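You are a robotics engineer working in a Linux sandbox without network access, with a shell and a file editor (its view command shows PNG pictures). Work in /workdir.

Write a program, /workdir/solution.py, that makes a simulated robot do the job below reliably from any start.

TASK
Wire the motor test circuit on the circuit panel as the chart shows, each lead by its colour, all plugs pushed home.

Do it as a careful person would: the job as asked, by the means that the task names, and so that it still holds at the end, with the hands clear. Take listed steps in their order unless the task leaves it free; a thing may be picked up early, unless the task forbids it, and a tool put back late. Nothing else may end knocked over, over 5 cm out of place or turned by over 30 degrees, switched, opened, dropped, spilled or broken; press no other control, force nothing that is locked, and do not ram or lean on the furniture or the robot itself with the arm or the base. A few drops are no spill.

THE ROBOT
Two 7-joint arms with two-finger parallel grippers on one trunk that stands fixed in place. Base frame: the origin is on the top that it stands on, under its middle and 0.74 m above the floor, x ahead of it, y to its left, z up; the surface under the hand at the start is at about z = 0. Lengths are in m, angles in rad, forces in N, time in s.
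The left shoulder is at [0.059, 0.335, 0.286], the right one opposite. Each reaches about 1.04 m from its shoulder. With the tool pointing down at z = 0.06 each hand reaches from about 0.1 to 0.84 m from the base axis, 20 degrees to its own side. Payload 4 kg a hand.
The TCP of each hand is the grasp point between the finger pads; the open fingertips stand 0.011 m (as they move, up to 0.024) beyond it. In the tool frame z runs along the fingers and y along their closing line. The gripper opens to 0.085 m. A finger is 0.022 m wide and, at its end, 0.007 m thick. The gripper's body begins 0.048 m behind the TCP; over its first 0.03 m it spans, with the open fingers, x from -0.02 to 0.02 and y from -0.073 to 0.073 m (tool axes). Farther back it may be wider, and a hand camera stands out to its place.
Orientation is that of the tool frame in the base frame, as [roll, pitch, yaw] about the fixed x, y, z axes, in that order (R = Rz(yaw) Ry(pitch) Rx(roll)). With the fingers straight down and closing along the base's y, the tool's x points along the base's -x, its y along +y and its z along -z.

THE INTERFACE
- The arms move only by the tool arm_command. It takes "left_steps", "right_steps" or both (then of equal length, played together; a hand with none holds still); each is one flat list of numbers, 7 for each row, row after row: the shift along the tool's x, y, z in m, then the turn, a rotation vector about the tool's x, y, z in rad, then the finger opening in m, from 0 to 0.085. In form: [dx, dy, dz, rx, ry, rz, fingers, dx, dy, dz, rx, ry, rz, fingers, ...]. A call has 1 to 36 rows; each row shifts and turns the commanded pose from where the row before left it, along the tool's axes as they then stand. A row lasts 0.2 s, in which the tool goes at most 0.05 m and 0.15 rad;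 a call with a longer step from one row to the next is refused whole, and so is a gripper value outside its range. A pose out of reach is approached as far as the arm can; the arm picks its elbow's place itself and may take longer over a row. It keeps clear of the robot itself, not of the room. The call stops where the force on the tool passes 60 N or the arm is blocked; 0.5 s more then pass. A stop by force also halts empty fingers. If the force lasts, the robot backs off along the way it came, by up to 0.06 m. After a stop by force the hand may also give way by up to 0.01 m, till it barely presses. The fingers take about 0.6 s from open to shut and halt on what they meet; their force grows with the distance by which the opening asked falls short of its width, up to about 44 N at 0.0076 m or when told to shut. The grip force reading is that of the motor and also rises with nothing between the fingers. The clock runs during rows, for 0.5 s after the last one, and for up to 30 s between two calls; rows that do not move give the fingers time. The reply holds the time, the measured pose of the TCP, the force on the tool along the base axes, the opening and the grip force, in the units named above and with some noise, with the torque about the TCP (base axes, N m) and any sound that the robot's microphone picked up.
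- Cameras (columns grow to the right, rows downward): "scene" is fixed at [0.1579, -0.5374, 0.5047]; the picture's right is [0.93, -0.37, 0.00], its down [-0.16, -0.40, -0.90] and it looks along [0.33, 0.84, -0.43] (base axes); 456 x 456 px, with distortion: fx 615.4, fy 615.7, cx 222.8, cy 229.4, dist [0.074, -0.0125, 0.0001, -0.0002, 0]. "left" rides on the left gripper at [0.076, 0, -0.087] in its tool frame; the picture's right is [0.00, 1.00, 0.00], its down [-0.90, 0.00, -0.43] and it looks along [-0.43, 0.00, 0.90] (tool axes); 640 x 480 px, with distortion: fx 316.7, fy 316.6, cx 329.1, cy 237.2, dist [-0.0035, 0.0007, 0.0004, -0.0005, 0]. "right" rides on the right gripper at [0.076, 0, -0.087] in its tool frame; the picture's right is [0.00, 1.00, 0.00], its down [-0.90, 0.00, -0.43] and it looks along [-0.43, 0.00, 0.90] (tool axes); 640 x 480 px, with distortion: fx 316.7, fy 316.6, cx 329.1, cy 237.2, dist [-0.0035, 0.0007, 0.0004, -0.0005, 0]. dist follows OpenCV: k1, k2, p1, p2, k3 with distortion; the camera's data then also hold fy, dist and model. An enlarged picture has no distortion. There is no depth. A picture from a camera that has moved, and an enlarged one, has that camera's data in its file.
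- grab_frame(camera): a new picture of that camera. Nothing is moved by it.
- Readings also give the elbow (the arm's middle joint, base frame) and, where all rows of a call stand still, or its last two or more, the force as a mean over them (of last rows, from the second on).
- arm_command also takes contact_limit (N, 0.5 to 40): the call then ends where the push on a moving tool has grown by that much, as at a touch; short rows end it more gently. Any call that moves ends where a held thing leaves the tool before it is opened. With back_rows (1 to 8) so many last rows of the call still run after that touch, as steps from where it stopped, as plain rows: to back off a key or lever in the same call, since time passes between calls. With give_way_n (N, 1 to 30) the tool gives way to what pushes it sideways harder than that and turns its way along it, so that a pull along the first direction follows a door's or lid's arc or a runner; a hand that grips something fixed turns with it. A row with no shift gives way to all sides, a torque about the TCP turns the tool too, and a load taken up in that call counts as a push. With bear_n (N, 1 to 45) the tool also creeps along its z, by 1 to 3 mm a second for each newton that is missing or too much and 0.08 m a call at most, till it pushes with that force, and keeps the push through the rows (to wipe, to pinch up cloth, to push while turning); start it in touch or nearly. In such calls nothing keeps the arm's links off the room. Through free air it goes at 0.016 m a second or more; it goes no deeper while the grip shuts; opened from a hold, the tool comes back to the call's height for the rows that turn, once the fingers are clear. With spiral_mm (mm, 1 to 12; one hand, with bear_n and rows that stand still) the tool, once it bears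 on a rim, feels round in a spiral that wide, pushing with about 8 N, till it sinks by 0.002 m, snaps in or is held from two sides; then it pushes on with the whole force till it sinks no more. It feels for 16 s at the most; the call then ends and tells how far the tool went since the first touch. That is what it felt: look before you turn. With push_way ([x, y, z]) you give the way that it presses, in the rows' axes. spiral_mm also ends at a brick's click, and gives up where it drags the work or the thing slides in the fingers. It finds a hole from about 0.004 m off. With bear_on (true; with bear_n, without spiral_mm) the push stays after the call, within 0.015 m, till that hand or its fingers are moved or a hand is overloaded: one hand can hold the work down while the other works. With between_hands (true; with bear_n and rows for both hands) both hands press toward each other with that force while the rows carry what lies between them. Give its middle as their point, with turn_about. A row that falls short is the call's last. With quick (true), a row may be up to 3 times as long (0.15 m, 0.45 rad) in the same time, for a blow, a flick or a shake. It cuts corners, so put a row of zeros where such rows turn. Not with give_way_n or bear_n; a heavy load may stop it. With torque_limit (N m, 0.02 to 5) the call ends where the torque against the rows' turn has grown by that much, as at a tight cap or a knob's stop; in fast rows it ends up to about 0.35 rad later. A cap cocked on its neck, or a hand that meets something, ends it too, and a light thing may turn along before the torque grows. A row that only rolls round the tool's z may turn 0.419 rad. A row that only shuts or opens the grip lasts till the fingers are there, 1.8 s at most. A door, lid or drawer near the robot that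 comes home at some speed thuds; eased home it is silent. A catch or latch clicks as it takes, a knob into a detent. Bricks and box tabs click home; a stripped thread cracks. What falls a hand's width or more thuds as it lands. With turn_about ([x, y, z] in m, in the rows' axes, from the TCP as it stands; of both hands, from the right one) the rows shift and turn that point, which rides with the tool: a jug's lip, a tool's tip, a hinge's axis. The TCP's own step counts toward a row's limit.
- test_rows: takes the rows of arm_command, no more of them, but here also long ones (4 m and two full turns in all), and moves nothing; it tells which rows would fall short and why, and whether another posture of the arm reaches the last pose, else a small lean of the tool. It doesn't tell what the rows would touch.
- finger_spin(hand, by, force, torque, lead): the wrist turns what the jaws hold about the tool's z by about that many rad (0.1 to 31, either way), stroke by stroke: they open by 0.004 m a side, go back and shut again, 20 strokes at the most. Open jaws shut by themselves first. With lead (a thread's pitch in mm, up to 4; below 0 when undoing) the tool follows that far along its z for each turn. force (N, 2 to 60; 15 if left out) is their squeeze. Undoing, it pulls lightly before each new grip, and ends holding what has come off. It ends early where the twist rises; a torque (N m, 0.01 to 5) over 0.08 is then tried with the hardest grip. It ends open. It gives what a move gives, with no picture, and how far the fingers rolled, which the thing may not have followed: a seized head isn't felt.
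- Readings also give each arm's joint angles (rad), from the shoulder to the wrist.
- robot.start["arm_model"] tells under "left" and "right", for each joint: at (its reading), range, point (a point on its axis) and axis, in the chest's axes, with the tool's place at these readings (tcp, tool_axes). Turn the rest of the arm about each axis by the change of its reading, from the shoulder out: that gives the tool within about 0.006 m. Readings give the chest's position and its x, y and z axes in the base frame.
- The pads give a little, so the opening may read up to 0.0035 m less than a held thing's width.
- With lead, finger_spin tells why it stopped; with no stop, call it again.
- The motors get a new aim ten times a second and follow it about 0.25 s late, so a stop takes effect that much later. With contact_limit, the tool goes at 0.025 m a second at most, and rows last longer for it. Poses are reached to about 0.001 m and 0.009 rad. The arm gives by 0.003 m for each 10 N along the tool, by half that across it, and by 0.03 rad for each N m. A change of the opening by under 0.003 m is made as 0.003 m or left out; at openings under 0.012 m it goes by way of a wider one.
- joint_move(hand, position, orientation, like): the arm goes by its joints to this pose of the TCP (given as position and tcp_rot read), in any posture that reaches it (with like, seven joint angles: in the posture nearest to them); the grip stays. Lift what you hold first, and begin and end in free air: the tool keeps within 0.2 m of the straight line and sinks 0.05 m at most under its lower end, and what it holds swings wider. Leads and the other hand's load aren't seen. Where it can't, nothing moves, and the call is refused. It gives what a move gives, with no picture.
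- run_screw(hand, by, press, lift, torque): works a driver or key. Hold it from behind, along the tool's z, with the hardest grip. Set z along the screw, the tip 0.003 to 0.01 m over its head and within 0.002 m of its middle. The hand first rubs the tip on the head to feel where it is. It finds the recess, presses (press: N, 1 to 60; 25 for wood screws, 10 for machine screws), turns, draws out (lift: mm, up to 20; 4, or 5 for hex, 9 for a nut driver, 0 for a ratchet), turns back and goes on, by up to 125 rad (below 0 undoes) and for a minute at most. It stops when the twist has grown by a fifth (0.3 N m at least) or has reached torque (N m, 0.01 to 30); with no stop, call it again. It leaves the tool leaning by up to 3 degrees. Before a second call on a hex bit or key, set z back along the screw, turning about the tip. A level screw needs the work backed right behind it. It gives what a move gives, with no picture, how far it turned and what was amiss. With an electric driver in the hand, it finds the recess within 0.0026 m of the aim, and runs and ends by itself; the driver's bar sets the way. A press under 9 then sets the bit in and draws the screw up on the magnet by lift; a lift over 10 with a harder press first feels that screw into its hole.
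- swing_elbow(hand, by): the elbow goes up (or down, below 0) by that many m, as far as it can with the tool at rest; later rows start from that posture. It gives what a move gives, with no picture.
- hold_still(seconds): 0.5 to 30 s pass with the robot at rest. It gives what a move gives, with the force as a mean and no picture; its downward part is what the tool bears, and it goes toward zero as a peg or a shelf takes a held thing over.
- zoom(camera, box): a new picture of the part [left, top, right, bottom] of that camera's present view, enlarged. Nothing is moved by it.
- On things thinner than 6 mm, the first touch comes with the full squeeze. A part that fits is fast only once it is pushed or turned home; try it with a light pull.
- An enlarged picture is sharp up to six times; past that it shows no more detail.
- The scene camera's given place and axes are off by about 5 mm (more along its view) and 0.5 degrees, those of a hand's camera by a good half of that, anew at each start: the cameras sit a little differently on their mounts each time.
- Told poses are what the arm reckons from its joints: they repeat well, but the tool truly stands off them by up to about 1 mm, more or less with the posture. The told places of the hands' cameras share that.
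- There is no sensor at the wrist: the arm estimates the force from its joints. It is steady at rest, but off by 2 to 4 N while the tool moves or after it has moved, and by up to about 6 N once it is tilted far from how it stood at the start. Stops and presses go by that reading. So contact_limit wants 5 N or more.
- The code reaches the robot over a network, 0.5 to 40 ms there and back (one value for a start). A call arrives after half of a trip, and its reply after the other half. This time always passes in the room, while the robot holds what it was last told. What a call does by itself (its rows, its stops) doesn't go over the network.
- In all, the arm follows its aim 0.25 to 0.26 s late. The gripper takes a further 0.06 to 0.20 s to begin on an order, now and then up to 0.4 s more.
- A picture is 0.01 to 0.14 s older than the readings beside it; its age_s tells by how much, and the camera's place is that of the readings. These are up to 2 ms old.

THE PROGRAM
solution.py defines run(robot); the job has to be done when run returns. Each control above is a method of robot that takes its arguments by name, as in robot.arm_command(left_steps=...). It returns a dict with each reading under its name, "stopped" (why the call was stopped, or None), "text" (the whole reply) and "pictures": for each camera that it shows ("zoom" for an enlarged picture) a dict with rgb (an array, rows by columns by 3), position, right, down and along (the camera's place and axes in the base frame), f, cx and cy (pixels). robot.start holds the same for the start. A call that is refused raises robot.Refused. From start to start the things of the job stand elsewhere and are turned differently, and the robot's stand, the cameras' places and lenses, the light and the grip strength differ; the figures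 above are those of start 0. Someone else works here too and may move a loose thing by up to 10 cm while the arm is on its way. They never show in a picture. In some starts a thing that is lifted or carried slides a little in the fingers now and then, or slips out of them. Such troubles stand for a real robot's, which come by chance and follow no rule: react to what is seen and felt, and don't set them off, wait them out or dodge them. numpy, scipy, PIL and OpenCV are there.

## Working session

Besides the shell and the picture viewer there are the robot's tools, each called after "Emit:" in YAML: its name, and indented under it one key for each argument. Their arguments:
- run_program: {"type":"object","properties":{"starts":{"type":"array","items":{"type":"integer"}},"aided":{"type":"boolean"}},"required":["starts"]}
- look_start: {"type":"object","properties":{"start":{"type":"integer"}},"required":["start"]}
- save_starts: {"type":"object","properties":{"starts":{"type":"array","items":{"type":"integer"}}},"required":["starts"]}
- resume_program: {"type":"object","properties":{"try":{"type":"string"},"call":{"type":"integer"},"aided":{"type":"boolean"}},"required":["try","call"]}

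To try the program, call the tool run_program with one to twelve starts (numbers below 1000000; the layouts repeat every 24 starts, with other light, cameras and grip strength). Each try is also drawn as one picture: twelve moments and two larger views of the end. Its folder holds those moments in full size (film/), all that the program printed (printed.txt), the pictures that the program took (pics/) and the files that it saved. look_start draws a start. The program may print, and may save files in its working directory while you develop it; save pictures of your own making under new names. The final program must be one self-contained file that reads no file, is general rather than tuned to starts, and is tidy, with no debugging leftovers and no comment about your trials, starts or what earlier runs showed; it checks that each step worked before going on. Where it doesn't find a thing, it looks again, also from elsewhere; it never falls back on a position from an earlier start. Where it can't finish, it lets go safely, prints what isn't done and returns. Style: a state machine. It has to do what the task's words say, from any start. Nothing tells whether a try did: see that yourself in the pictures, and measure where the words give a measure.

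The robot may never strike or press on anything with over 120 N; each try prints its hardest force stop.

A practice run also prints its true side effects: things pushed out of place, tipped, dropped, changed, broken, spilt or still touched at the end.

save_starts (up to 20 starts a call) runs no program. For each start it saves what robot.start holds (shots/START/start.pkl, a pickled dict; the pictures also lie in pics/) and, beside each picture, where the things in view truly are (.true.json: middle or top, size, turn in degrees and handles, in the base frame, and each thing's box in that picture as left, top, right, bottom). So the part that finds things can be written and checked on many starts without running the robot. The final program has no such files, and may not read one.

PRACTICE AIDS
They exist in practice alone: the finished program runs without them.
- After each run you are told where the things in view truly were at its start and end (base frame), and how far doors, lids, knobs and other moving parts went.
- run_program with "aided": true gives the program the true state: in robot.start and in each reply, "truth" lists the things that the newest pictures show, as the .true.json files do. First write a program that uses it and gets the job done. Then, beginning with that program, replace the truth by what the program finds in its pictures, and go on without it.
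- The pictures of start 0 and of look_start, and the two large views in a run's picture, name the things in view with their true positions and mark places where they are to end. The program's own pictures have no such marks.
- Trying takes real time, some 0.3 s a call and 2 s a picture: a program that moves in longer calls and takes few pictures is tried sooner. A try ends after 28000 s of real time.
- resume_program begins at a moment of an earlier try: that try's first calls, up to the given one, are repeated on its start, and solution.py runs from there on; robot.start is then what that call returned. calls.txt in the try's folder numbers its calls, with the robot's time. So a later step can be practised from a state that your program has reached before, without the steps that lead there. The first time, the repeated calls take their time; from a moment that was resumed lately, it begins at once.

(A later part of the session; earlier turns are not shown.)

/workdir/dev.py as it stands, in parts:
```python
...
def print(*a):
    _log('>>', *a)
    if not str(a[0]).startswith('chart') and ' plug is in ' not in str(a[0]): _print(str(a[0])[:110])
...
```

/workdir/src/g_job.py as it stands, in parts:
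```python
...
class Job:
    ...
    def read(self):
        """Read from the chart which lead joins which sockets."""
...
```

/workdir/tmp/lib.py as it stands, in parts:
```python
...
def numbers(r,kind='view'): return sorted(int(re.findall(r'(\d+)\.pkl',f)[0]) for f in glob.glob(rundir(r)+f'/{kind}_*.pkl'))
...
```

```bash
cd /workdir; cat src/f_plans.py src/b_arm.py
```

```text
# ---------------------------------------------------------------- grips and plans

BITE = 0.007
HOVER = motion((0, 0, -0.07))
APPROACH = motion((0.025, 0, -0.045))
SAFE_HEIGHT = 0.16
LEASH = 0.265
# Places round a socket's middle at which the pin feels for the hole.
PROBES = [MM * reach * heading(turn) for reach, turns in (
    (0, [0]), (1.3, (0, 180, 60, 120, 240, 300)), (2.4, (0, 180, 30, 330, 150, 210, 90, 270))) for turn in turns]
JAW_BOXES = np.vstack([HAND_BOXES, gripper_boxes(SLEEVE)[:FINGER_BOXES]])
JAW_POINTS = box_points(JAW_BOXES[[0, 1, 2, 3, -4, -3]], 0.004)
BODY_POINTS = box_points(HAND_BOXES[FINGER_BOXES:], 0.012)


def raised(pose):
    return shifted(pose, max(SAFE_HEIGHT - pose[2, 3], 0.01) * UP)


def plug_clearance(poses, plugs):
    """How near the gripper comes to any of the plugs."""
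    if not plugs:
        return 1.0
    behind, radius = MM * np.array([(-14, 2), (-7, 2), (3, 5.5), (11, 5.5), (19, 5.5), (27, 4), (33, 3)]).T
    points = np.array([plug.at(behind) for plug in plugs])
    return min((box_distance(place(inverse(pose), points), HAND_BOXES) - radius).min() for pose in poses)


@dataclass(frozen=True)
class Pinch:
    """A way to take a lying plug from above.

    side is 1 with the camera over the pin and -1 with it over the cord. The tool leans toward
    the cord, rolls round the plug and is skewed against it by so many degrees, and its pads
    reach as far as bite behind the sleeve's front face.
    """
    hand: str
    side: int
    lean: float
    roll: float
    skew: float
    bite: float

    @property
    def cost(self):
        return (0.8 * (self.hand == "right") + 0.35 * (self.side < 0) + abs(self.lean) / 40
                + min(abs(self.roll) / 20, 0.6) + abs(self.skew) / 25 + 30 * max(self.bite - 0.022, 0))

    def pose(self, plug, room):
        """The tool's pose, as deep as the ground allows, or None."""
        over = rotate(across(UP, plug.axis), plug.axis, self.roll)
        axis, lean = rotate(plug.axis, over, self.skew), np.radians(self.lean)
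        down, onward = np.sin(lean) * axis - np.cos(lean) * over, np.cos(lean) * axis + np.sin(lean) * over
        tip = plug.at(self.bite) + 0.011 * onward if lean >= 0 else plug.at(self.bite - 0.022) - 0.011 * onward
        for depth in np.arange(5, 1.9, -0.25) * MM:
            pose = frame(tip + (depth / np.cos(lean) - FINGERTIP) * down, down, self.side * onward)
            if room.ground_distance(place(pose, FINGER_POINTS)).min() > (0.8 if self.roll else 1.4) * MM:
                return pose
        return None


def pinches(plug, for_hand_over):
    """The ways to take a plug, the most promising first."""
    rolls = (0, -8, 8) if abs(plug.axis[2]) < 0.5 else range(-150, 181, 30)
    shapes = ((0, 10, 20, 30, 45), rolls, (0, -10, 10), [BITE]) if for_hand_over else (
        (0, -20, 20, -40, 40, 60), rolls, (0, -20, 20), (0.022, 0.012, 0.034))
    return sorted(itertools.starmap(Pinch, itertools.product(OTHER, (1, -1), *shapes)), key=lambda each: each.cost)


def between_jaws(plug):
    """A plug in tool axes, as the jaws set it when they shut."""
    return Plug(plug.front * (1, 0, 1), unit(plug.axis * (1, 0, 1)))


@dataclass(frozen=True)
class Takeover:
    """A way to take a held plug from behind.

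    The taker's camera is twisted round the plug, away from the giver, and its tool leans
    against the plug, by so many degrees.
    """
    twist: float
    lean: float

    @property
    def cost(self):
        return 0.3 * bool(self.twist) + abs(self.twist) / 400 + abs(self.lean - 20) / 50

    def plug_frame(self, held):
        return frame(held.front, held.axis, rotate(across(-UP, held.axis), held.axis, self.twist))

    def pose(self, held):
        """The taker's pose in the giver's tool axes, or None if the hands would meet."""
        grip = self.plug_frame(held) @ motion(turn=(0, -np.radians(self.lean), 0)) @ motion(-FINGERTIP * UP)
        for stick_out in np.arange(11.5, 16.6, 0.5) * MM:
            pose = shifted(grip, -stick_out * held.axis)
            if box_distance(place(pose, JAW_POINTS), JAW_BOXES).min() > 1.8 * MM:
                gaps = [box_distance(place(each, BODY_POINTS), HAND_BOXES).min() for each in (pose, pose @ APPROACH)]
                return pose if min(gaps) > 0.008 else None
        return None


TAKEOVERS = [Takeover(twist, lean) for twist in (0, -60, 60, -80, 80, -110, 110) for lean in (20, 10)]


@dataclass
class Meeting:
    """How a plug changes hands: the giver's path and the taker's grip."""
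    path: list
    takeover: Takeover


class Planner:
    """Finds moves that the arms can make, without moving them."""

    def __init__(self, rig):
        self.rig, self.room = rig, rig.room

    def reach_down(self, stance, grip, other):
        """The path to over a grip near the table, and the stance when lifted again; or None."""
        rig, top = self.rig, raised(grip @ HOVER)
        if not rig.arms[stance.hand].within_reach(np.array([grip, grip @ HOVER, top])).all():
            return None
        if rig.clearance([grip], other, None) < 0 or not (found := rig.route(stance, top, other)):
            return None
        lifted = rig.trace(found[1], chain(top, grip @ HOVER, grip, grip @ HOVER, top), other)
        return lifted and (found[0] + chain(top, grip @ HOVER), lifted)

    def upright(self, held, socket, height, camera):
        """The tool's pose that holds a plug's front face so high over a socket, its camera at an azimuth."""
        wanted = frame(self.room.socket(socket) + height * UP, -UP, heading(camera))
        return wanted @ inverse(frame(held.front, held.axis, heading(0)))

    def insertion(self, stance, held, socket, seated, other, leash, tried=()):
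        """The path to over a socket and the camera's azimuth there, or None.

        The cord leaves the fingers opposite the camera. It should go off the panel, and
        toward the rest of the lead if that still lies beside the panel.
        """
        outward = (0 if leash else -1, np.sign(SOCKETS[socket][1]), 0)
        best = azimuth(-self.room.panel[:3, :3] @ outward)
        cameras = best + np.array(sorted(range(-165, 181, 15), key=lambda turn: abs(turn) + 20 * (turn % 30 > 0)))
        for camera in sorted(cameras, key=lambda each: sum(angle_between(heading(each), heading(old)) < 45
                                                           for old in tried)):
            top, home = (self.upright(held, socket, height, camera) for height in (0.075, 0))
            if not self.rig.arms[stance.hand].within_reach(home) or plug_clearance([home], seated) < 0.002:
                continue
            found = self.rig.route(stance, top, other, leash)
            if found and self.rig.trace(found[1], chain(top, home, home @ HOVER), other):
                return found[0], camera
        return None

    def meeting_frames(self, giver):
        """Plug frames for a handover, with x toward the taker's camera, and their costs."""
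        edge = place(self.room.panel, (-PANEL_HALF[0], 0, 0))[1]
        sign = 1 if giver == "left" else -1
        x, y, z, turn, pitch, roll = np.array(list(itertools.product(
            (0.28, 0.32, 0.36, 0.40, 0.44), np.arange(-0.24, 0.121, 0.04), (0.17, 0.21),
            (-45, -20, 0, 20, 45), (10, 25, 40), (-45, -22, 0, 22, 45)))).T
        frames = np.tile(np.eye(4), (len(x), 1, 1))
        angles = np.column_stack([90 * sign + turn, 90 + pitch, 180 + roll])
        frames[:, :3, :3] = Rotation.from_euler("ZYZ", angles, degrees=True).as_matrix()
        frames[:, :3, 3] = np.column_stack([x, edge + y, z])
        costs = (4 * np.abs(x - 0.36) + 2.5 * np.abs(y - 0.12) + 4 * (z - 0.17) + np.abs(turn) / 100
                 + np.abs(pitch - 25) / 100 + np.abs(roll) / 200)
        return frames, costs

    def meeting(self, giver, held, taker, socket, seated, leash, takeovers=TAKEOVERS):
        """A handover, from the stances giver and taker, after which the plug can go into its socket."""
        rig, options = self.rig, []
        frames, costs = self.meeting_frames(giver.hand)
        costs += 0.15 * np.random.default_rng(0).random(len(costs))
        if leash:
            costs[np.linalg.norm(frames[:, :3, 3] - leash[0], axis=1) > leash[1]] = np.inf
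        for takeover in takeovers:
            if (grip := takeover.pose(held)) is None:
                continue
            gives = frames @ inverse(takeover.plug_frame(held))
            total, fit = costs + takeover.cost, np.isfinite(costs)
            for hand, poses in ((giver.hand, gives), (giver.hand, gives @ HOVER),
                                (taker.hand, gives @ grip), (taker.hand, gives @ grip @ APPROACH)):
                wrists = poses[:, :3, 3] - 0.31 * poses[:, :3, 2]
                fit &= rig.arms[hand].within_reach(poses) & (self.room.side_distance(wrists) > 0.07)
                fit &= poses[:, 2, 2] < -0.25
                total += np.maximum(poses[:, 2, 2] + 0.65, 0)
            best = np.flatnonzero(fit)[np.argsort(total[fit])][:400]
            for rank, index in enumerate(best[np.unique(np.geomspace(1, len(best), 24).astype(int) - 1)]
                                         if len(best) else []):
                options.append((total[index] + 0.03 * rank, gives[index], grip, takeover))
        for _, give, grip, takeover in sorted(options, key=lambda option: option[0])[:60]:
            take = give @ grip
            if rig.clearance([give, take], None, 0.1).min() < 0:
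                continue
            path, giving = rig.route(giver, give, taker, leash) or (None, None)
            near = giving and rig.route(taker, take @ APPROACH, giving)
            taking = near and rig.trace(near[1], chain(take @ APPROACH, take), giving)
            gone = taking and rig.trace(giving, chain(give, give @ HOVER), taking)
            if gone and self.insertion(taking, held.moved(inverse(grip)), socket, seated, gone, leash):
                return Meeting(path, takeover)
        return None

    def laying(self, stance, held, other, others, leash, avoid):
        """The path that brings a held plug down at a free place where it is easy to take; or None."""
        rig = self.rig
        edge = place(self.room.panel, (-PANEL_HALF[0], 0, 0))[1]
        now, options = held.moved(stance.pose), []
        for x, y, yaw in itertools.product(np.arange(0.24, 0.47, 0.03), edge + np.arange(0.05, 0.25, 0.03),
                                           range(0, 360, 30)):
            plug = Plug(np.array([x, y, SLEEVE / 2 + MM]), heading(yaw))
            if leash and np.linalg.norm(plug.at(PLUG_BODY) - leash[0]) > leash[1] - 0.02:
                continue
            away = unit((plug.front - leash[0]) * (1, 1, 0)) if leash else heading(135)
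            space = min([np.linalg.norm(plug.middle - each.middle) for each in [*others, *avoid]] + [0.07])
            options.append((angle_between(plug.axis, away) / 120 + angle_between(plug.axis, now.axis) / 300
                            + 3 * abs(x - 0.36) + 2 * abs(y - edge - 0.14) - 25 * space, plug))
        options = [plug for _, plug in sorted(options, key=lambda option: option[0]) if self.is_handy(plug)][:40]
        for pitch, plug in itertools.product((0, 15, 30, 50, 75), options):
            rise = max((PIN * np.sin(np.radians(pitch)) - 0.003), 0)
            wanted = frame(plug.front + rise * UP, heading(azimuth(plug.axis), pitch), np.cross(UP, plug.axis))
            for side in (1, -1):
                pose = wanted @ inverse(frame(held.front, held.axis, np.array([0, side, 0])))
                top = raised(pose @ HOVER)
                if pose[2, 2] > -0.4 or rig.clearance([pose], other, None) < 0 or plug_clearance([pose], others) < 0:
                    continue
                found = rig.route(stance, top, other, leash)
                if found and rig.trace(found[1], chain(top, pose, pose @ HOVER), other):
                    return found[0] + chain(top, shifted(pose, 0.012 * UP)), pose
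        return None

    def is_handy(self, plug):
        """Whether the left hand can take a plug that lies so, with its tool upright."""
        grip = frame(plug.front + 0.02 * UP, -UP, plug.axis)
        return (self.rig.arms["left"].within_reach(np.array([grip, shifted(grip, 0.02 * heading(180))])).all()
                and self.room.side_distance(plug.front[None] + 0.1 * UP)[0] > 0.11)
# ---------------------------------------------------------------- the robot's body and the room

CAMERA = frame((0.0756, 0, -0.0865), (-0.4304, 0, 0.9026), np.array([0.0, 1.0, 0.0]))
FINGER_BOXES = 4


def gripper_boxes(opening):
    """The gripper in tool axes; the first boxes are the fingers."""
    half, spread = opening / 2 / MM, 0.13 * (opening / MM - 11)
    boxes = [((-x, min(side * (half + inner), side * (half + outer)), back),
              (x, max(side * (half + inner), side * (half + outer)), front))
             for x, inner, outer, back, front in
             ((11, 0, 7, -13.5, 24), (8, 7, 14, -13.5, 18), (14, 0, 30, -35, -13.5))
             for side in (-1, 1)]
    boxes += [((-17, -53 - spread, -50), (17, 53 + spread, -35)),
              ((-17, -63 - spread, -75), (17, 63 + spread, -50)),
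              ((-20, -43, -100), (20, 43, -48)), ((-38, -38, -170), (38, 38, -100)),
              ((-53, -17, -118), (-30, 17, -82)), ((61, -14, -114), (97, 14, -82)),
              ((30, -45, -163), (76, 45, -133))]
    return np.array(boxes) * MM


NARROW = 0.021
HAND_BOXES = gripper_boxes(NARROW)
FINGER_POINTS = box_points(HAND_BOXES[:FINGER_BOXES], 0.011)
HAND_POINTS = box_points(HAND_BOXES[FINGER_BOXES:], 0.045)
# The arm's thickness at the points of its skeleton; the elbow and the wrist stand out.
LINK_RADII = MM * np.array([50, 47, 47, 47, 47, 47, 55, 75, 55, 47, 47, 47, 50, 62, 50, 42, 42, 42])
SKELETON = np.column_stack([np.interp(np.arange(18), (0, 7, 13, 17), knot) for knot in np.eye(4)])


class Arm:
    """The kinematics of one arm."""

    def __init__(self, model, chest):
        self.at = np.array(model["at"])
        self.low, self.high = np.array(model["range"]).T
        self.points = place(chest, model["point"])
        self.axes = unit(np.array(model["axis"]) @ chest[:3, :3].T)
        x, _, z = np.array(model["tool_axes"])
        self.tool = chest @ frame(model["tcp"], z, x)
        self.skew = np.cross(self.axes[:, None], -np.eye(3))
        self.skew_twice = self.skew @ self.skew

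    def forward(self, joints):
        """The tool's pose, and a point on each joint's axis and that axis."""
        change = (joints - self.at)[:, None, None]
        links = np.tile(np.eye(4), (8, 1, 1))
        links[1:, :3, :3] += np.sin(change) * self.skew + (1 - np.cos(change)) * self.skew_twice
        links[1:, :3, 3] = self.points - (links[1:, :3, :3] @ self.points[..., None])[..., 0]
        for index in range(2, 8):
            links[index] = links[index - 1] @ links[index]
        turns = links[:7, :3, :3]
        points = (turns @ self.points[..., None])[..., 0] + links[:7, :3, 3]
        return links[7] @ self.tool, points, (turns @ self.axes[..., None])[..., 0]

    @staticmethod
    def jacobian(tool, points, axes):
        arms = tool[:3, 3] - points
        sway = axes[:, [1, 2, 0]] * arms[:, [2, 0, 1]] - axes[:, [2, 0, 1]] * arms[:, [1, 2, 0]]
        return np.hstack([sway, axes]).T

    def follow(self, joints, poses, strict=True):
        """The last joint angles and the skeletons along these poses; None if the arm can't.

        Unless strict, only the last pose has to be reached.
        """
        skeletons = []
        tool, points, axes = self.forward(joints)
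        margin = min(0.07, (joints - self.low).min() - 0.01, (self.high - joints).min() - 0.01)
        for pose in poses:
            before = joints
            for _ in range(2 + (pose is poses[-1])):
                error = np.concatenate([pose[:3, 3] - tool[:3, 3],
                                        cv2.Rodrigues(pose[:3, :3] @ tool[:3, :3].T)[0].ravel()])
                jacobian = self.jacobian(tool, points, axes)
                joints = joints + jacobian.T @ np.linalg.solve(jacobian @ jacobian.T + 1e-5 * np.eye(6), error)
                tool, points, axes = self.forward(joints)
            if (strict or pose is poses[-1]) and (
                    np.linalg.norm(pose[:3, 3] - tool[:3, 3]) > MM or joints[3] < 0.3
                    or strict and np.abs(joints - before).max() > 0.6
                    or (joints < self.low + margin).any() or (joints > self.high - margin).any()):
                return None
            skeletons.append(self.skeleton(tool, points))
        return joints, np.array(skeletons)

    def swing(self, joints):
        """The skeletons while the elbow goes up as far as it can with the tool at rest."""
        rest, skeletons = self.forward(joints)[0], []
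        for _ in range(40):
            tool, points, axes = self.forward(joints)
            idle = np.linalg.svd(self.jacobian(tool, points, axes))[2][-1]
            rise = np.cross(axes[:3], points[3] - points[:3])[:, 2] @ idle[:3]
            if abs(rise) < 0.012 or not (followed := self.follow(joints + 0.08 * np.sign(rise) * idle, [rest])):
                break
            joints = followed[0]
            if (joints < self.low + 0.1).any() or (joints > self.high - 0.1).any():
                break
            skeletons.append(followed[1][0])
        return np.array(skeletons)

    @staticmethod
    def skeleton(tool, points):
        """Points along the links, from the shoulder to the gripper's flange."""
        return SKELETON @ np.array([points[1], points[3], points[5], tool[:3, 3] - 0.15 * tool[:3, 2]])

    def within_reach(self, poses):
        wrists = poses[..., :3, 3] - 0.31 * poses[..., :3, 2]
        return np.abs(np.linalg.norm(wrists - self.points[1], axis=-1) - 0.488) < 0.232


@dataclass
class Stance:
    """How an arm stands."""
    hand: str
    joints: np.ndarray
    pose: np.ndarray
    skeleton: np.ndarray

    def screens(self):
        """The arm's links as boxes that hide things from a camera."""
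        knots = self.skeleton[[0, 7, 13, 17]]
        return [(frame(a, b - a, UP), np.array([[[-0.045, -0.045, 0], [0.045, 0.045, np.linalg.norm(b - a)]]]))
                for a, b in zip(knots, knots[1:])]


PANEL_BOX = np.array([[[*-PANEL_HALF, -0.1], [*PANEL_HALF, FACE]]])
# The parts on the panel as middle, half size and height; three boxes stand for the round motor.
PART_BOXES = np.array([[(x - a, y - b, 0), (x + a, y + b, FACE + height)] for x, y, a, b, height in MM * np.array(
    [(-86, 68, 31, 17, 15), (0, 68, 16, 10, 10), (86, 68, 9, 9, 16), (-86, -24, 13, 13, 8.5), (0, -24, 27, 18, 6),
     (86, -24, 17, 9, 11.5), (86, -24, 9, 17, 11.5), (86, -24, 13.5, 13.5, 11.5)])])
CHART_FACE = motion(turn=(CHART_SLOPE, 0, 0))
PANEL_FACE = motion(FACE * UP)


@dataclass
class Room:
    """What is known of the things that the robot has to keep clear of."""
    panel: np.ndarray = None
    chart: np.ndarray = None
    walls: dict = field(default_factory=dict)

    def socket(self, name):
        return place(self.panel, SOCKETS[name])

    def screens(self):
        """The panel and the chart as boxes that hide things from a camera."""
        boxes = ((self.panel, np.eye(4), PANEL_BOX - 0.002 * UP),
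                 (self.chart, CHART_FACE, np.array([[[-0.21, 0, -0.01], [0.21, CHART_LENGTH, -0.002]]])))
        return [(pose @ face, box) for pose, face, box in boxes if pose is not None]

    def wall_distance(self, name, points):
        normal, offset = self.walls[name]
        return offset - points @ normal

    def ground_distance(self, points):
        """Distance to the table and the panel."""
        distance = points[..., 2]
        if self.panel is not None and distance.min() < 0.14:
            local = place(inverse(self.panel), points)
            distance = np.minimum(distance, box_distance(local, PANEL_BOX))
            distance = np.minimum(distance, box_distance(local, PART_BOXES) - 0.0015)
        return distance

    def chart_distance(self, points):
        local = place(inverse(self.chart @ CHART_FACE), points)
        above = points[..., 2] - CHART_LENGTH * np.sin(CHART_SLOPE)
        return np.max([local[..., 2], np.abs(local[..., 0]) - CHART_WIDTH / 2, above], axis=0)

    def side_distance(self, points):
        """Distance to the robot's mast, the chart, the walls and the shelf on the back wall."""
        distances = [segment_distance(points, np.zeros(3), np.array([-0.13, 0, 1.0])) - 0.06]
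        distances += [self.wall_distance(name, points) for name in self.walls]
        if self.chart is not None:
            distances.append(self.chart_distance(points))
        if len(self.walls) == 2:
            beyond = np.array([self.wall_distance("back", points) - 0.31, 0.63 - points[..., 2],
                               0.52 - self.wall_distance("left", points)])
            distances.append(np.linalg.norm(np.maximum(beyond, 0), axis=0) + np.minimum(beyond.max(0), 0))
        return np.min(distances, axis=0)
```

```bash
cd /workdir; cat src/d_plugs.py; cat tmp/lib.py tmp/lg.sh tmp/rv.py tmp/tr.py tmp/ed.py
```

```text
# ---------------------------------------------------------------- finding plugs

@dataclass
class Plug:
    """The middle of a sleeve's front face, the way its pin points, and how well it matched."""
    front: np.ndarray
    axis: np.ndarray
    match: float = 1.0

    def at(self, behind):
        return self.front - np.multiply.outer(behind, self.axis)

    @property
    def middle(self):
        return self.at(0.011)

    @property
    def ends(self):
        return self.at(np.array([-PIN, PLUG_BODY]))

    def moved(self, pose):
        return Plug(place(pose, self.front), pose[:3, :3] @ self.axis, self.match)


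# A plug's outline as (distance behind the front face, radius), and its front rim as cosines.
PROFILE = MM * np.array([(2, 5.5), (5, 5.5), (8, 5.5), (12, 5.5), (16, 5.5), (20, 5.5), (24, 5.0),
                         (26, 4.6), (29.5, 3.1), (32, 2.9), (35, 2.6), (39, 1.7)])
RIM = np.array([-0.75, -0.65, -0.55, 0.55, 0.65, 0.75])
ON_SLEEVE = np.r_[np.tile(PROFILE[:, 0] < 0.025, 2), np.ones(len(RIM))]
PLUG_MATCH = 0.36


def outline(eye, fronts, axes, reach):
    """For many plugs, points by reach inside and outside their outline, and which of them count."""
    sight = unit(fronts - 0.011 * axes - eye)
    along = (axes * sight).sum(-1, keepdims=True)
    side, onward = unit(np.cross(axes, sight) + 1e-9), unit(axes - along * sight + 1e-9)
    bulge = np.cross(axes, side) * np.where(along < 0, -1, 1)
    fronts, axes, side, onward, bulge = (each[:, None] for each in (fronts, axes, side, onward, bulge))
    behind, radius = np.tile(PROFILE, (2, 1)).T
    outward = side * np.repeat([1, -1], len(PROFILE))[:, None]
    flank = fronts - behind[:, None] * axes + radius[:, None] * outward
    rim = fronts + SLEEVE / 2 * (RIM[:, None] * side + np.sqrt(1 - RIM ** 2)[:, None] * bulge)
    flank_step = outward * np.minimum(reach, radius)[:, None]
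    edge = np.concatenate([flank, rim], 1)
    step = np.concatenate([flank_step, np.broadcast_to(reach * onward, rim.shape)], 1)
    covered = np.sqrt((SLEEVE / 2) ** 2 - radius ** 2 + 1e-12) * np.abs(along)
    clear = (behind < 0.027) | ((behind - 0.023) * np.sqrt(1 - along ** 2) > covered)
    return edge - step, edge + step, np.concatenate([clear, np.ones(rim.shape[:2], bool)], 1)


class Matcher:
    """Tells how well plugs near a given one match each view, at a sharpness in metres.

    The first view is trusted; the others may be out of line with it by a slack. Where another
    lead crosses a plug, that tells neither for nor against it.
    """

    def __init__(self, views, colour, near, sharpness, whole=False):
        self.parts = []
        for view in views:
            size = view.pixel_size(near.middle).item()
            reach = max(sharpness, 1.3 * size)
            inner, _, clear = outline(view.eye, near.front[None], near.axis[None], reach)
            if whole:
                weights = np.full(clear.shape[1], view.shows(near.at(np.array([-0.005, 0.03]))).all())
            else:
                weights = (clear & view.shows(inner))[0]
            if (weights * ON_SLEEVE).sum() > 5:
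                skew = np.cross(view.eye - near.middle, views[0].eye - near.middle)
                tint = view.tint(colour, 0.55 * reach / size, close=size < 0.3 * MM)
                self.parts.append((view, tint, view.foreign(colour), reach, weights / weights.sum(),
                                   skew / (np.linalg.norm(skew) + 1e-6)))

    def __call__(self, fronts, axes, slack=0.0):
        scores = []
        for view, tint, foreign, reach, weights, skew in self.parts:
            inner, outer, _ = outline(view.eye, fronts + slack * skew, axes, reach)
            inner, outer, covered = view.sample(tint, inner), view.sample(tint, outer), view.sample(foreign, inner)
            score = inner - outer - 0.7 * ON_SLEEVE * (1 - inner)
            scores.append((score + np.minimum(1.3 * covered, 1) * (0.1 - score)) @ weights)
        return np.array(scores)


def fit_plug(views, colour, plug, stages, bias=None, flat=False):
    """The plug near the given one that matches best; its match is that of the worst view.

    Each stage is a sharpness with a spread of place and of direction. A flat plug keeps its height.
    """
    slack = 0.0
    for sharpness, shift, turn in stages:
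        matcher = Matcher(views, colour, plug, sharpness)
        if not matcher.parts:
            return Plug(plug.front, plug.axis, 0.0)
        ways = frame(plug.middle, plug.axis, UP)[:3, :3].T * [[not flat], [1], [1]]

        def unpack(x):
            axes = unit(plug.axis + x[:, 3:5] @ ways[:2])
            return plug.middle + x[:, :3] @ ways + 0.011 * axes, axes, x[:, 5:]

        def score(x):
            fronts, axes, slacks = unpack(x)
            total = matcher(fronts, axes, slacks).mean(0) - 0.02 * (slacks[:, 0] / 0.0025) ** 4
            return total + (bias(fronts, axes) if bias else 0)

        best = climb(score, [0] * 5 + [slack], [shift] * 3 + [turn] * 2 + [0.7 * MM])
        fronts, axes, slacks = unpack(best[None])
        plug, slack = Plug(fronts[0], axes[0], matcher(fronts, axes, slacks).min()), best[5]
    return plug


def refit_plug(views, colour, expected, jaw_line, lenient):
    """A held plug that should be as expected but may have slid, or None if the views don't show it.

    A poor match, or, if lenient, one view alone, can only confirm that the plug has stayed.
    """
    def is_sure(plug):
        return plug.match > 0.55 and len(Matcher(views, colour, plug, MM).parts) == len(views)

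    def has_stayed(plug):
        return np.linalg.norm(plug.ends - expected.ends, axis=1).max() < 0.003

    def bias(fronts, axes):
        slid = np.linalg.norm(fronts - expected.front, axis=1) / 0.002
        turned = np.linalg.norm(axes - expected.axis, axis=1) / 0.08
        return -0.02 * (np.log1p(slid ** 2) + np.log1p(turned ** 2)) - 10 * (axes @ jaw_line) ** 2

    first = fit_plug(views, colour, expected, STAGES, bias)
    if first.match > 0.45 and has_stayed(first):
        return first
    grip = expected.at(0.012)
    starts = (Plug(grip + 0.012 * axis, axis)
              for axis in (rotate(expected.axis, jaw_line, turn) for turn in (0, -20, 20, -40, 40)))
    fits = [fit_plug(views, colour, start, ((0.003, 0.005, 0.2), *STAGES), bias) for start in starts]
    if sure := list(filter(is_sure, [first, *fits])):
        return max(sure, key=lambda plug: plug.match)
    if first.match > 0.25 and has_stayed(first):
        return first
    for view in views if lenient else ():
        plug = fit_plug([view], colour, expected, STAGES[1:], bias)
        if plug.match > 0.45 and has_stayed(plug):
            return plug
    return None


def standing_height(view, colour, socket):
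    """How far a plug that stands upright in a socket is from home; None if the view shows none."""
    aside = unit(np.cross(view.eye - socket, UP))
    heights, shifts = grid(np.arange(-0.002, PIN, MM / 2), np.arange(-2, 2.1, 0.5) * MM).reshape(-1, 3).T[:2]
    matcher = Matcher([view], colour, Plug(socket + MM * UP, -UP), MM)
    if not matcher.parts:
        return None
    fronts = socket + np.outer(heights, UP) + np.outer(shifts, aside)
    scores = matcher(fronts, np.tile(-UP, (len(fronts), 1)))[0] - 10 * np.abs(heights)
    return heights[scores.argmax()] if scores.max() > 0.3 else None


def lifts(room, fronts, axes):
    """How far the front and the back of a sleeve, and the tip of the pin, are off the ground."""
    lift = room.ground_distance(np.stack([fronts, fronts - 0.022 * axes, fronts + (PIN - 0.002) * axes]))
    lift[:2] -= SLEEVE / 2 * np.sqrt(1 - np.minimum(axes[:, 2] ** 2, 1))
    lift[2] -= 0.002
    return lift


def resting(room):
    """A bias toward plugs that lie on the table or the panel, and against those sunk into them."""
    def bias(fronts, axes):
        lift = lifts(room, fronts, axes)
        return (-0.02 * np.tanh(np.abs(lift[:2]) / 0.005)).sum(0) + 20 * np.minimum(lift + MM, 0).sum(0)
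    return bias


def settled(plug, view, colour, room):
    """A plug that all but lies flat, set flat; any other, kept out of the ground."""
    lift = lifts(room, plug.front[None], plug.axis[None])[:, 0]
    sight = unit(view.eye - plug.middle)
    for ground in (0, FACE):
        height = ground + SLEEVE / 2 - plug.middle[2]
        if np.abs(lift[:2]).max() < 0.003 and abs(plug.axis[2]) < 0.14 and abs(height) < 0.003:
            axis = across(plug.axis, UP)
            flat = Plug(plug.middle + height * sight / sight[2] + 0.011 * axis, axis)
            flat = fit_plug([view], colour, flat, STAGES[1:], flat=True)
            return Plug(flat.front, flat.axis, plug.match)
    return Plug(plug.front - min(lift.min(), 0) * sight, plug.axis, plug.match)


def blobs(view, colour):
    """The pixels of patches of a colour that are too thick for a cord."""
    points = grid(np.arange(0.02, 0.76, 0.0015), np.arange(-0.6, 0.82, 0.0015)) + SLEEVE / 2 * UP
    size = view.pixel_size(view.at_height(view.middle, 0)).item()
    flat = view.sample(view.tint(colour, min(0.6 * MM / size, 3)), points)
    flat = cv2.GaussianBlur(cv2.erode(flat, cv2.getStructuringElement(cv2.MORPH_ELLIPSE, (5, 5))), (0, 0), 1.5)
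    peaks = (flat > 0.25) & (flat >= cv2.dilate(flat, np.ones((7, 7))))
    pixels = view.project(points[peaks][np.argsort(-flat[peaks])])
    return pixels[view.shows(view.at_height(pixels, FACE + 0.006))][:24]


def in_stereo(views, plug):
    sights = [view.eye - plug.middle for view in views if view.shows(plug.at(np.array([0, 0.022]))).all()]
    return any(angle_between(a, b) > 12 for a, b in itertools.combinations(sights, 2))


LIES = np.array([heading(a, down) for down in (0, -25, 25, 55) for a in range(0, 360, 15)])
HEIGHTS = SLEEVE / 2 + np.arange(0, 0.076, 0.005)
STAGES = ((0.002, 0.003, 0.15), (0.0007, 0.001, 0.05))


def plug_at(pixel, view, views, colour, room):
    """The plug that explains a blob: one that the views agree on, else one flat on the table."""
    bias = resting(room)
    for used, heights, lies, flat in ((views, HEIGHTS, LIES, False), ([view], HEIGHTS[:1], LIES[:24], True)):
        best = 0.0, None
        axes = np.repeat(lies, 9, axis=0)
        offsets = np.resize([(along, aside) for along in (5, 11, 17) for aside in (-4, 0, 4)], (len(axes), 2))
        offsets = MM * (offsets[:, :1] * axes + offsets[:, 1:] * unit(np.cross(axes, UP)))
        for middle in view.at_height(pixel, heights[:, None]):
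            near = Plug(middle + 0.011 * heading(0), heading(0))
            others = [each for each in used if each is not view and each.shows(middle[None])[0]]
            if room.ground_distance(middle[None])[0] < 0.002 or not view.shows(middle[None])[0]:
                continue
            if not flat and all(each.sample(each.tint(colour), middle[None, None]) < 0.4 for each in others):
                continue
            matcher = Matcher(used, colour, near, 0.0025, whole=True)
            if matcher.parts:
                scores = matcher(middle + offsets, axes).mean(0) + bias(middle + offsets, axes)
                if scores.max() > best[0]:
                    best = scores.max(), Plug(middle + offsets[scores.argmax()], axes[scores.argmax()])
        if best[1]:
            plug = fit_plug(used, colour, best[1], STAGES, bias, flat)
            on_chart = plug.middle[2] > 0.015 and room.chart_distance(plug.middle[None])[0] < 0.012
            if plug.match > PLUG_MATCH and (flat or in_stereo(views, plug)) and not on_chart:
                plug.match -= 0.2 * flat
                return settled(plug, view, colour, room)
    return None


def find_plugs(views, colour, room, known=(), near=None):
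    """The loose plugs of a colour, the best match first; known ones are left out.

    With near, a plug, only those are looked for that the first view shows close to it.
    """
    found = []
    for view in views[:1] if near else views:
        for pixel in blobs(view, colour):
            if near and np.linalg.norm(view.at_height(pixel, near.middle[2]) - near.middle) > 0.025:
                continue
            if all(segment_distance(pixel, *view.project(plug.at(np.array([0, 0.03]))))
                   > 0.005 / view.pixel_size(plug.middle) for plug in [*known, *found]):
                found += filter(None, [plug_at(pixel, view, views, colour, room)])
    found.sort(key=lambda plug: -plug.match)
    return [plug for index, plug in enumerate(found)
            if all(np.linalg.norm(plug.middle - other.middle) > 0.009 for other in [*known, *found[:index]])]


def find_again(views, colour, room, known, seen):
    """A plug that was seen before, measured anew with the first view, a close one; or None."""
    plug = max((fit_plug(views, colour, seen, stages, resting(room))
                for stages in (STAGES, ((0.003, 0.005, 0.3), *STAGES), ((0.003, 0.005, 0.8), *STAGES))),
               key=lambda each: each.match)
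    if plug.match > 0.3 and np.linalg.norm(plug.middle - seen.middle) < 0.012:
        return settled(plug, views[0], colour, room)
    return min(find_plugs(views, colour, room, known, seen), default=None,
               key=lambda each: np.linalg.norm(each.ends - seen.ends))
import pickle,sys,json,time,glob,os,re
exec('\n\n'.join(open(f).read() for f in sorted(glob.glob('/workdir/src/*.py'))))
np.set_printoptions(precision=3,suppress=True,linewidth=200)
_d=open('/workdir/dev.py').read(); exec(_d[_d.index('def _unflat'):_d.index('def _state')])
def rundir(r): return glob.glob(f'/workdir/runs/{r.split(":")[0]}_start{r.split(":")[1]}')[0]
def numbers(r,kind='view'): return sorted(int(re.findall(r'(\d+)\.pkl',f)[0]) for f in glob.glob(rundir(r)+f'/{kind}_*.pkl'))
def load_view(r,n):
    d=rundir(r); v=pickle.load(open(f'{d}/view_{n}.pkl','rb'))
    if 'jpg' in v: v['rgb']=cv2.imdecode(v['jpg'],1)
    else:
        pics=sorted(glob.glob(d+'/pics/*_zoom.png'),key=lambda f:int(os.path.basename(f).split('_')[0]))
        v['rgb']=cv2.imread(pics[numbers(r).index(n)])[...,::-1]
    V=View(v,v['tool'],v['mount'],v['screens']); V.truth=v['truth']; V.hand=v['hand']; V.n=n; return V
def load_state(r,n): return _unflat(pickle.load(open(f'{rundir(r)}/state_{n}.pkl','rb')))
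def load_job(r,n):
    s=load_state(r,n)
    class R:
        class Refused(Exception): pass
        start=dict(s['reading'],arm_model=s['model'])
    job=Job(R); job.__dict__.update(s['job']); job.rig.room=job.planner.room=job.room; job.rig.mount=s['mount']; job.rig.opening=s['opening']; return job
def draw(V,plugs=(),mask=False):
    im=np.ascontiguousarray(V.rgb[...,::-1].astype(np.uint8))
    for p in plugs:
        if p is None: continue
        a,b,c=outline(V.eye,p.front[None],p.axis[None],1e-4); ok=(c&V.shows(a))[0]
        for q,o in zip(V.project(a[0]),ok): cv2.circle(im,tuple(int(x) for x in q),3,(255,0,255) if o else (255,255,255),-1 if o else 1)
        cv2.circle(im,tuple(int(x) for x in V.project(p.at(-PIN))),4,(0,255,255),1)
    cv2.putText(im,f'{V.n}{V.hand[0]}',(4,28),0,1,(255,0,255),2); return im
def sheet(ims,cols=4,scale=0.6,name='a'):
    ims=[cv2.resize(i,(int(640*scale),int(480*scale)),interpolation=cv2.INTER_AREA) for i in ims]
    while len(ims)%cols: ims.append(np.zeros_like(ims[0]))
    cv2.imwrite(f'/workdir/tmp/{name}.png',np.vstack([np.hstack(ims[i:i+cols]) for i in range(0,len(ims),cols)]))
#!/bin/bash
# lg.sh run:start [from to]
d=/workdir/runs/${1%%:*}_start${1##*:}
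awk -v a=${2:-0} -v b=${3:-99999} '/^[A-Z_]+ #/{n=substr($2,2)+0} n>=a&&n<=b' $d/log.txt | sed -e 's/arm_command: stopped in row [0-9]* (\(.\)[a-z]* hand): /\1:/; s/the [a-z]* tool went since the first touch: //; s/it sank and bears again[^[]*/sank /; s/the force on the tool changed */touch /; s/  */ /g' | awk '/^[A-Z_]+ #/{printf "\n%s", $1 $2; next}{printf " |%s", $0}' | cut -c1-${W:-420}; echo
exec(open('/workdir/tmp/lib.py').read())
# rv.py cols scale run:start a-b c ... [run:start ...]
ims=[]
for a in sys.argv[3:]:
    if ':' in a: r=a; continue
    lo,hi=(a.split('-')*2)[:2]
    ims+=[draw(load_view(r,n)) for n in numbers(r) if int(lo)<=n<=int(hi)]
sheet(ims,int(sys.argv[1]),float(sys.argv[2]))
exec(open('/workdir/tmp/lib.py').read())
# tr.py run:start colour [from to]
r=sys.argv[1]; lo,hi=(map(int,sys.argv[3:5]) if len(sys.argv)>3 else (0,9999)); last=None
for n in numbers(r):
    if lo<=n<=hi:
        T=pickle.load(open(f'{rundir(r)}/view_{n}.pkl','rb'))['truth'] or []
        cur=sorted((tuple(t['centre']),t.get('tilt')) for t in T if t['name']==sys.argv[2]+' plug')
        if cur and cur!=last: print(n,cur); last=cur
def edit(f,*pairs):
    f=__import__('glob').glob('/workdir/src/'+f+'*')[0] if len(f)==1 else f
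    s=open(f).read()
    for a,b in zip(pairs[::2],pairs[1::2]):
        if isinstance(a,tuple):
            i=s.index(a[0]); j=s.index(a[1],i) if a[1] else len(s); s=s[:i]+b+s[j:]
        else:
            assert s.count(a)==1,(f,a,s.count(a)); s=s.replace(a,b)
    open(f,'w').write(s)
```

```bash
cd /workdir; W=150 tmp/lg.sh 015:8 2>/dev/null | awk '/INSERT #381/{f=1} f' | head -70; ls runs/015_start8 | head -20
```

```text
calls.txt
film
film.png
log.txt
moves.pkl
pics
printed.txt
solution.py
state_0.pkl
state_104.pkl
state_106.pkl
state_111.pkl
state_116.pkl
state_120.pkl
state_129.pkl
state_137.pkl
state_139.pkl
state_14.pkl
state_143.pkl
state_146.pkl
```

```bash
cd /workdir; awk '/^INSERT #381/{f=1} f' runs/015_start8/log.txt | cut -c1-170 | head -70; W=700 tmp/lg.sh 015:8 | grep INSERT | cut -c1-700 | head -8
```

```text
INSERT #381 t=792
   panel [298. 164.] -99.5
   held [ 4.7 36.4] ang 14 moved [ 1.4 -1.1] 1 m 0.80 w 10.9 err [-0.4 -0.1  0.8] tilt 89/2
   probe -0.9 0.4 13.0
   feel True cam 171 0 13.0
  #390 arm_command: stopped in row 4 (right hand): it sank and bears again, or i ['the right tool went since the first touch: [-0.0005, 0.0001, -0.0061]']
  #391 arm_command:  ['the right tool went since the first touch: [0.0001, 0.0001, -0.0005]']
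  #392 arm_command:  ['the right tool went since the first touch: [0.0002, 0.0002, -0.0002]']
   home False [0.7 0.  5.2] F [-5.7 -1.4  6.4]
   panel [297.9 164. ] -99.4
   held [ 6.  36.1] ang 18 moved [ 1.3 -0.3] 3 m 0.77 w 10.9 err [-0.4  0.6  0.4] tilt 86/8
   probe -1.5 0.4 12.4
   feel True cam 171 1 12.4
  #407 arm_command:  ['the right tool went since the first touch: [-0.0004, 0.0003, -0.0048]']
  #408 arm_command:  ['the right tool went since the first touch: [0.0, -0.0002, -0.0006]']
  #409 arm_command:  ['the right tool went since the first touch: [0.0, 0.0006, -0.0005]']
   home False [0.7 0.3 6. ] F [-4.8 -3.7  8.2]
   panel [298.1 164.1] -99.4
   held [ 6.5 36.2] ang 23 moved [0.5 0.1] 5 m 0.74 w 10.9 err [0.4 0.5 0.1] tilt 85/5
   probe -0.1 0.0 12.2
   feel True cam 231 2 12.2
  #423 arm_command: stopped in row 4 (right hand): it sank and bears again, or i ['the right tool went since the first touch: [0.0004, 0.0003, -0.0109]', 'heard: snap']
   home True [0.1 0.3 0.4] F [ 0.1 -1.4  1.5]
LET_STAND #423 t=938
>> red plug is in SWITCH 2
WATCH #425 t=942
   red SWITCH 2 [0.439 0.433 0.005] az 76 el -13 m 0.59 ('left', 1, 10, 0, 0, 0.007) True {'r': 1}
INSPECT #425 t=942
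   make room left
   panel [298.2 164.1] -99.2
   stands green 1.5
   stands green 1.5
   stands blue 2.0
   stands blue 2.0
   stands yellow 1.5
   stands yellow 5.0
   stands red -1.0
   stands red 1.5
WATCH #436 t=948
   red SWITCH 2 [0.439 0.433 0.005] az 76 el -13 m 0.59 ('left', 1, 10, 0, 0, 0.007) True {'r': 1}
RECOVER #436 t=948
>> done: all plugs are home
INSERT#51 | panel [297.9 164.6] -99.7 | held [ 0.5 39.5] ang 5 moved [-0.4 1.1] 0 m 0.66 w 10.9 err [-0.6 -0. 1.1] tilt 90/2 | probe -0.3 -0.0 13.0 | feel True cam -175 0 13.0 | #60 r:sank ['[-0.0006, 0.0, -0.0111]', 'heard: snap'] | home True [-0.2 -0.2 1.4] F [ 0.3 -0.7 2.8]
INSERT#89 | panel [297.8 164.3] -99.8 | held [ 4.3 37.6] ang 17 moved [0.1 0.5] 3 m 0.60 w 11.2 err [ 0.2 -0.2 0.7] tilt 87/2 | #97 r:touch [] | probe -0.5 0.7 16.1 | #100 r:touch [] | probe 0.5 0.2 16.1 | probe -0.8 0.2 12.5 | feel True cam -10 0 12.5 | #104 r:sank ['[0.0016, 0.0, -0.0109]', 'heard: snap'] | home True [0. 0.5 0.9] F [ 0. -1.2 2.2]
INSERT#129 | panel [298.1 163.9] -99.7 | held [ 3.7 34.8] ang 23 moved [-0.5 0.1] 3 m 0.64 w 10.9 err [-0.2 -0.9 0.7] tilt 87/2 | probe 0.4 0.4 12.6 | feel True cam -25 0 12.6 | #137 r:sank ['[0.0003, 0.0001, -0.0113]', 'heard: snap'] | home True [-0.3 0.4 0.9] F [ 0.3 -2. 3.6]
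INSERT#160 | panel [298. 164.3] -99.7 | held [ 5.3 37.4] ang 19 moved [-0.4 -0.4] 1 m 0.72 w 10.9 err [ 0.6 -0.4 1.3] tilt 89/2 | probe -0.7 0.2 12.7 | feel True cam -10 0 12.7 | #168 r:sank ['[0.0016, 0.0005, -0.011]', 'heard: snap'] | home True [-0.1 0.4 1.1] F [-0.2 -1.3 2.3]
INSERT#190 | panel [297.9 164.6] -99.7 | held [ 4.6 37.7] ang 22 moved [0.1 1.2] 2 m 0.62 w 10.9 err [-0.7 0.2 0.5] tilt 89/4 | probe -0.8 0.0 12.2 | feel True cam -145 0 12.2 | #198 r:sank ['[-0.0016, -0.0007, -0.0108]', 'heard: snap'] | home True [-0. -0.3 0.5] F [0.7 0.6 0.8]
INSERT#219 | panel? [297.9 164.6] -99.7 | panel [297.9 164. ] -99.7 | held [ 2.9 38.2] ang 19 moved [-0.9 2.7] 1 m 0.31 w 10.9 err [-1.6 0. -1.4] tilt 89/2 | #230 r:touch [] | probe -0.4 -0.0 15.0 | #233 r:touch [] | probe 1.3 -0.1 15.2 | probe -2.4 0.3 11.5 | feel True cam -10 0 11.5 | #237 r:sank ['[0.0012, -0.0002, -0.0084]'] | #238 arm_command: ['[0.0003, -0.0002, -0.0001]'] | #239 arm_command: ['[0.0001, -0.0003, -0.0001]'] | home False [-1.6 0.4 1.4] F [-1. -0.2 6.8] | panel [298.1 164.4] -99.7 | held not seen | panel [298.1 164.3] -99.7 | held [ 3.3 36.4] ang 18 moved [ 0.4 -1.8] 2 m 0.60 w 10.9 err [-0.2 -0.1 -0.2] tilt 88/1 | probe -1.0 -0.0 12.8 | feel True cam -10 1 12.8 | #259 r:
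INSERT#321 | panel? [298.2 163.8] -99.3 | panel [298. 163.5] -99.4 | held [ 4.4 37.3] ang 22 moved [0.2 0.7] 2 m 0.71 w 10.9 err [-0.1 -0.2 0.9] tilt 89/0 | probe 0.4 -0.1 12.8 | feel True cam -144 0 12.8 | #333 r:sank ['[0.0005, 0.0005, -0.0068]'] | #334 arm_command: ['[0.0, 0.0, -0.0003]'] | #335 arm_command: ['[0.0001, 0.0003, -0.0001]'] | home False [0.8 0.9 4.8] F [-3. -1.6 6.7] | panel? [298. 163.5] -99.4 | panel [298.1 163.7] -99.4 | held [ 5. 37.3] ang 25 moved [0.6 0.1] 3 m 0.63 w 10.9 err [-0.1 0.3 0.3] tilt 87/2 | probe 0.2 0.0 12.4 | feel True cam -144 1 12.4 | #352 r:sank ['[-0.0004, 0.0009, -0.011]', 'heard: snap'] | home True [0.4 0.6 0.3] F [-0.5 -1.7 1.8]
INSERT#381 | panel [298. 164.] -99.5 | held [ 4.7 36.4] ang 14 moved [ 1.4 -1.1] 1 m 0.80 w 10.9 err [-0.4 -0.1 0.8] tilt 89/2 | probe -0.9 0.4 13.0 | feel True cam 171 0 13.0 | #390 r:sank ['[-0.0005, 0.0001, -0.0061]'] | #391 arm_command: ['[0.0001, 0.0001, -0.0005]'] | #392 arm_command: ['[0.0002, 0.0002, -0.0002]'] | home False [0.7 0. 5.2] F [-5.7 -1.4 6.4] | panel [297.9 164. ] -99.4 | held [ 6. 36.1] ang 18 moved [ 1.3 -0.3] 3 m 0.77 w 10.9 err [-0.4 0.6 0.4] tilt 86/8 | probe -1.5 0.4 12.4 | feel True cam 171 1 12.4 | #407 arm_command: ['[-0.0004, 0.0003, -0.0048]'] | #408 arm_command: ['[0.0, -0.0002, -0.0006]'] | #409 arm_command: ['[0.0, 0.0006, -0.0005]'] | home False [0.7 0.3 6.
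```

```bash
cd /workdir; export OMP_NUM_THREADS=1 OPENBLAS_NUM_THREADS=1; grep -n "plug is in\|^INSERT" runs/015_start8/log.txt | tr '\n' ' '; echo; python tmp/tr.py 015:8 yellow 100 440 | cut -c1-150 | tail -32; awk '/^INSERT #219/{f=1} /^WATCH/{f=0} f' runs/015_start8/log.txt | cut -c1-170 | tail -22
```

```text
17:INSERT #51 t=95 25:>> green plug is in BATTERY - 37:INSERT #89 t=154 49:>> green plug is in MOTOR - 59:INSERT #129 t=229 67:>> blue plug is in METER - 78:INSERT #160 t=284 86:>> blue plug is in MOTOR + 96:INSERT #190 t=337 104:>> yellow plug is in SWITCH 1 114:INSERT #219 t=391 156:>> yellow plug is in METER + 167:INSERT #321 t=668 185:>> red plug is in BATTERY + 197:INSERT #381 t=792 221:>> red plug is in SWITCH 2 
110 [((0.341, 0.515, 0.006), 90), ((0.356, 0.544, 0.006), 88)]
123 [((0.339, 0.515, 0.006), 90), ((0.361, 0.555, 0.006), 90)]
183 [((0.361, 0.371, 0.174), 66), ((0.374, 0.471, 0.006), 89)]
192 [((0.332, 0.177, 0.123), 4), ((0.38, 0.418, 0.007), 77)]
194 [((0.333, 0.176, 0.123), 4), ((0.38, 0.417, 0.007), 77)]
203 [((0.331, 0.176, 0.05), 0), ((0.38, 0.415, 0.006), 90)]
213 [((0.331, 0.176, 0.05), 0), ((0.36, 0.371, 0.174), 65)]
221 [((0.24, 0.192, 0.123), 2), ((0.331, 0.176, 0.05), 0)]
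224 [((0.24, 0.192, 0.124), 2), ((0.331, 0.176, 0.05), 0)]
243 [((0.242, 0.191, 0.126), 1), ((0.331, 0.176, 0.05), 0)]
265 [((0.241, 0.192, 0.125), 1), ((0.331, 0.175, 0.05), 0)]
267 [((0.241, 0.191, 0.124), 1), ((0.331, 0.175, 0.05), 0)]
282 [((0.24, 0.191, 0.123), 2), ((0.331, 0.175, 0.05), 0)]
304 [((0.241, 0.19, 0.052), 2), ((0.331, 0.175, 0.05), 0)]
339 [((0.241, 0.19, 0.052), 1), ((0.331, 0.176, 0.05), 0)]
396 [((0.241, 0.19, 0.053), 1), ((0.331, 0.176, 0.05), 0)]
  #260 arm_command:  ['the right tool went since the first touch: [0.0002, -0.0005, -0.0002]']
  #261 arm_command:  ['the right tool went since the first touch: [0.0, -0.0002, -0.0001]']
   home False [-0.1  0.1  2.4] F [-3.5  1.1  7.3]
   panel [297.8 163.7] -99.5
   held [ 3.4 35.7] ang 21 moved [ 0.1 -0.7] 3 m 0.33 w 10.9 err [-0.6  0.7  1.3] tilt 87/1
   probe 0.2 -0.1 12.6
   feel True cam -70 2 12.6
  #275 arm_command: stopped in row 4 (right hand): it sank and bears again, or i ['the right tool went since the first touch: [-0.0001, 0.0004, -0.008]']
  #276 arm_command:  ['the right tool went since the first touch: [-0.0003, 0.0004, -0.0008]']
  #277 arm_command:  ['the right tool went since the first touch: [-0.0002, 0.0001, -0.0002]']
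   home False [-0.2  0.8  3.2] F [-1.1 -0.2  6.6]
   panel [297.9 163.8] -99.3
   held [ 4.  35.7] ang 19 moved [ 0.6 -0. ] 1 m 0.51 w 10.9 err [-0.5 -0.5  0.6] tilt 88/2
  #293 arm_command: stopped in row 6 (right hand): the force on the tool changed []
   probe 0.1 -0.2 15.5
   probe 1.1 0.0 12.4
   feel True cam -129 3 12.4
  #297 arm_command: stopped in row 4 (right hand): it sank and bears again, or i ['the right tool went since the first touch: [-0.0001, 0.0001, -0.0084]', 'heard: snap']
   home True [-0.2 -0.2  3. ] F [-0.2 -2.2  2.5]
   cpu 7
LET_STAND #297 t=622
>> yellow plug is in METER +
```

```bash
cd /workdir; export OMP_NUM_THREADS=1 OPENBLAS_NUM_THREADS=1; python - <<'P'
exec(open('/workdir/tmp/lib.py').read())
print([n for n in numbers('015:8') if 200<n<440])
P
python tmp/rv.py 4 0.6 015:8 221-224 243 265-267 282 300-304 430-436 383-385
```

```text
[203, 204, 206, 213, 214, 221, 222, 224, 226, 227, 243, 245, 246, 248, 250, 251, 265, 267, 268, 282, 285, 286, 304, 305, 306, 308, 315, 316, 323, 324, 326, 328, 329, 339, 340, 342, 344, 345, 358, 359, 361, 368, 369, 374, 375, 383, 385, 386, 396, 398, 399, 413, 415, 416, 428, 429, 430, 431, 432, 433, 434, 435, 436]
```

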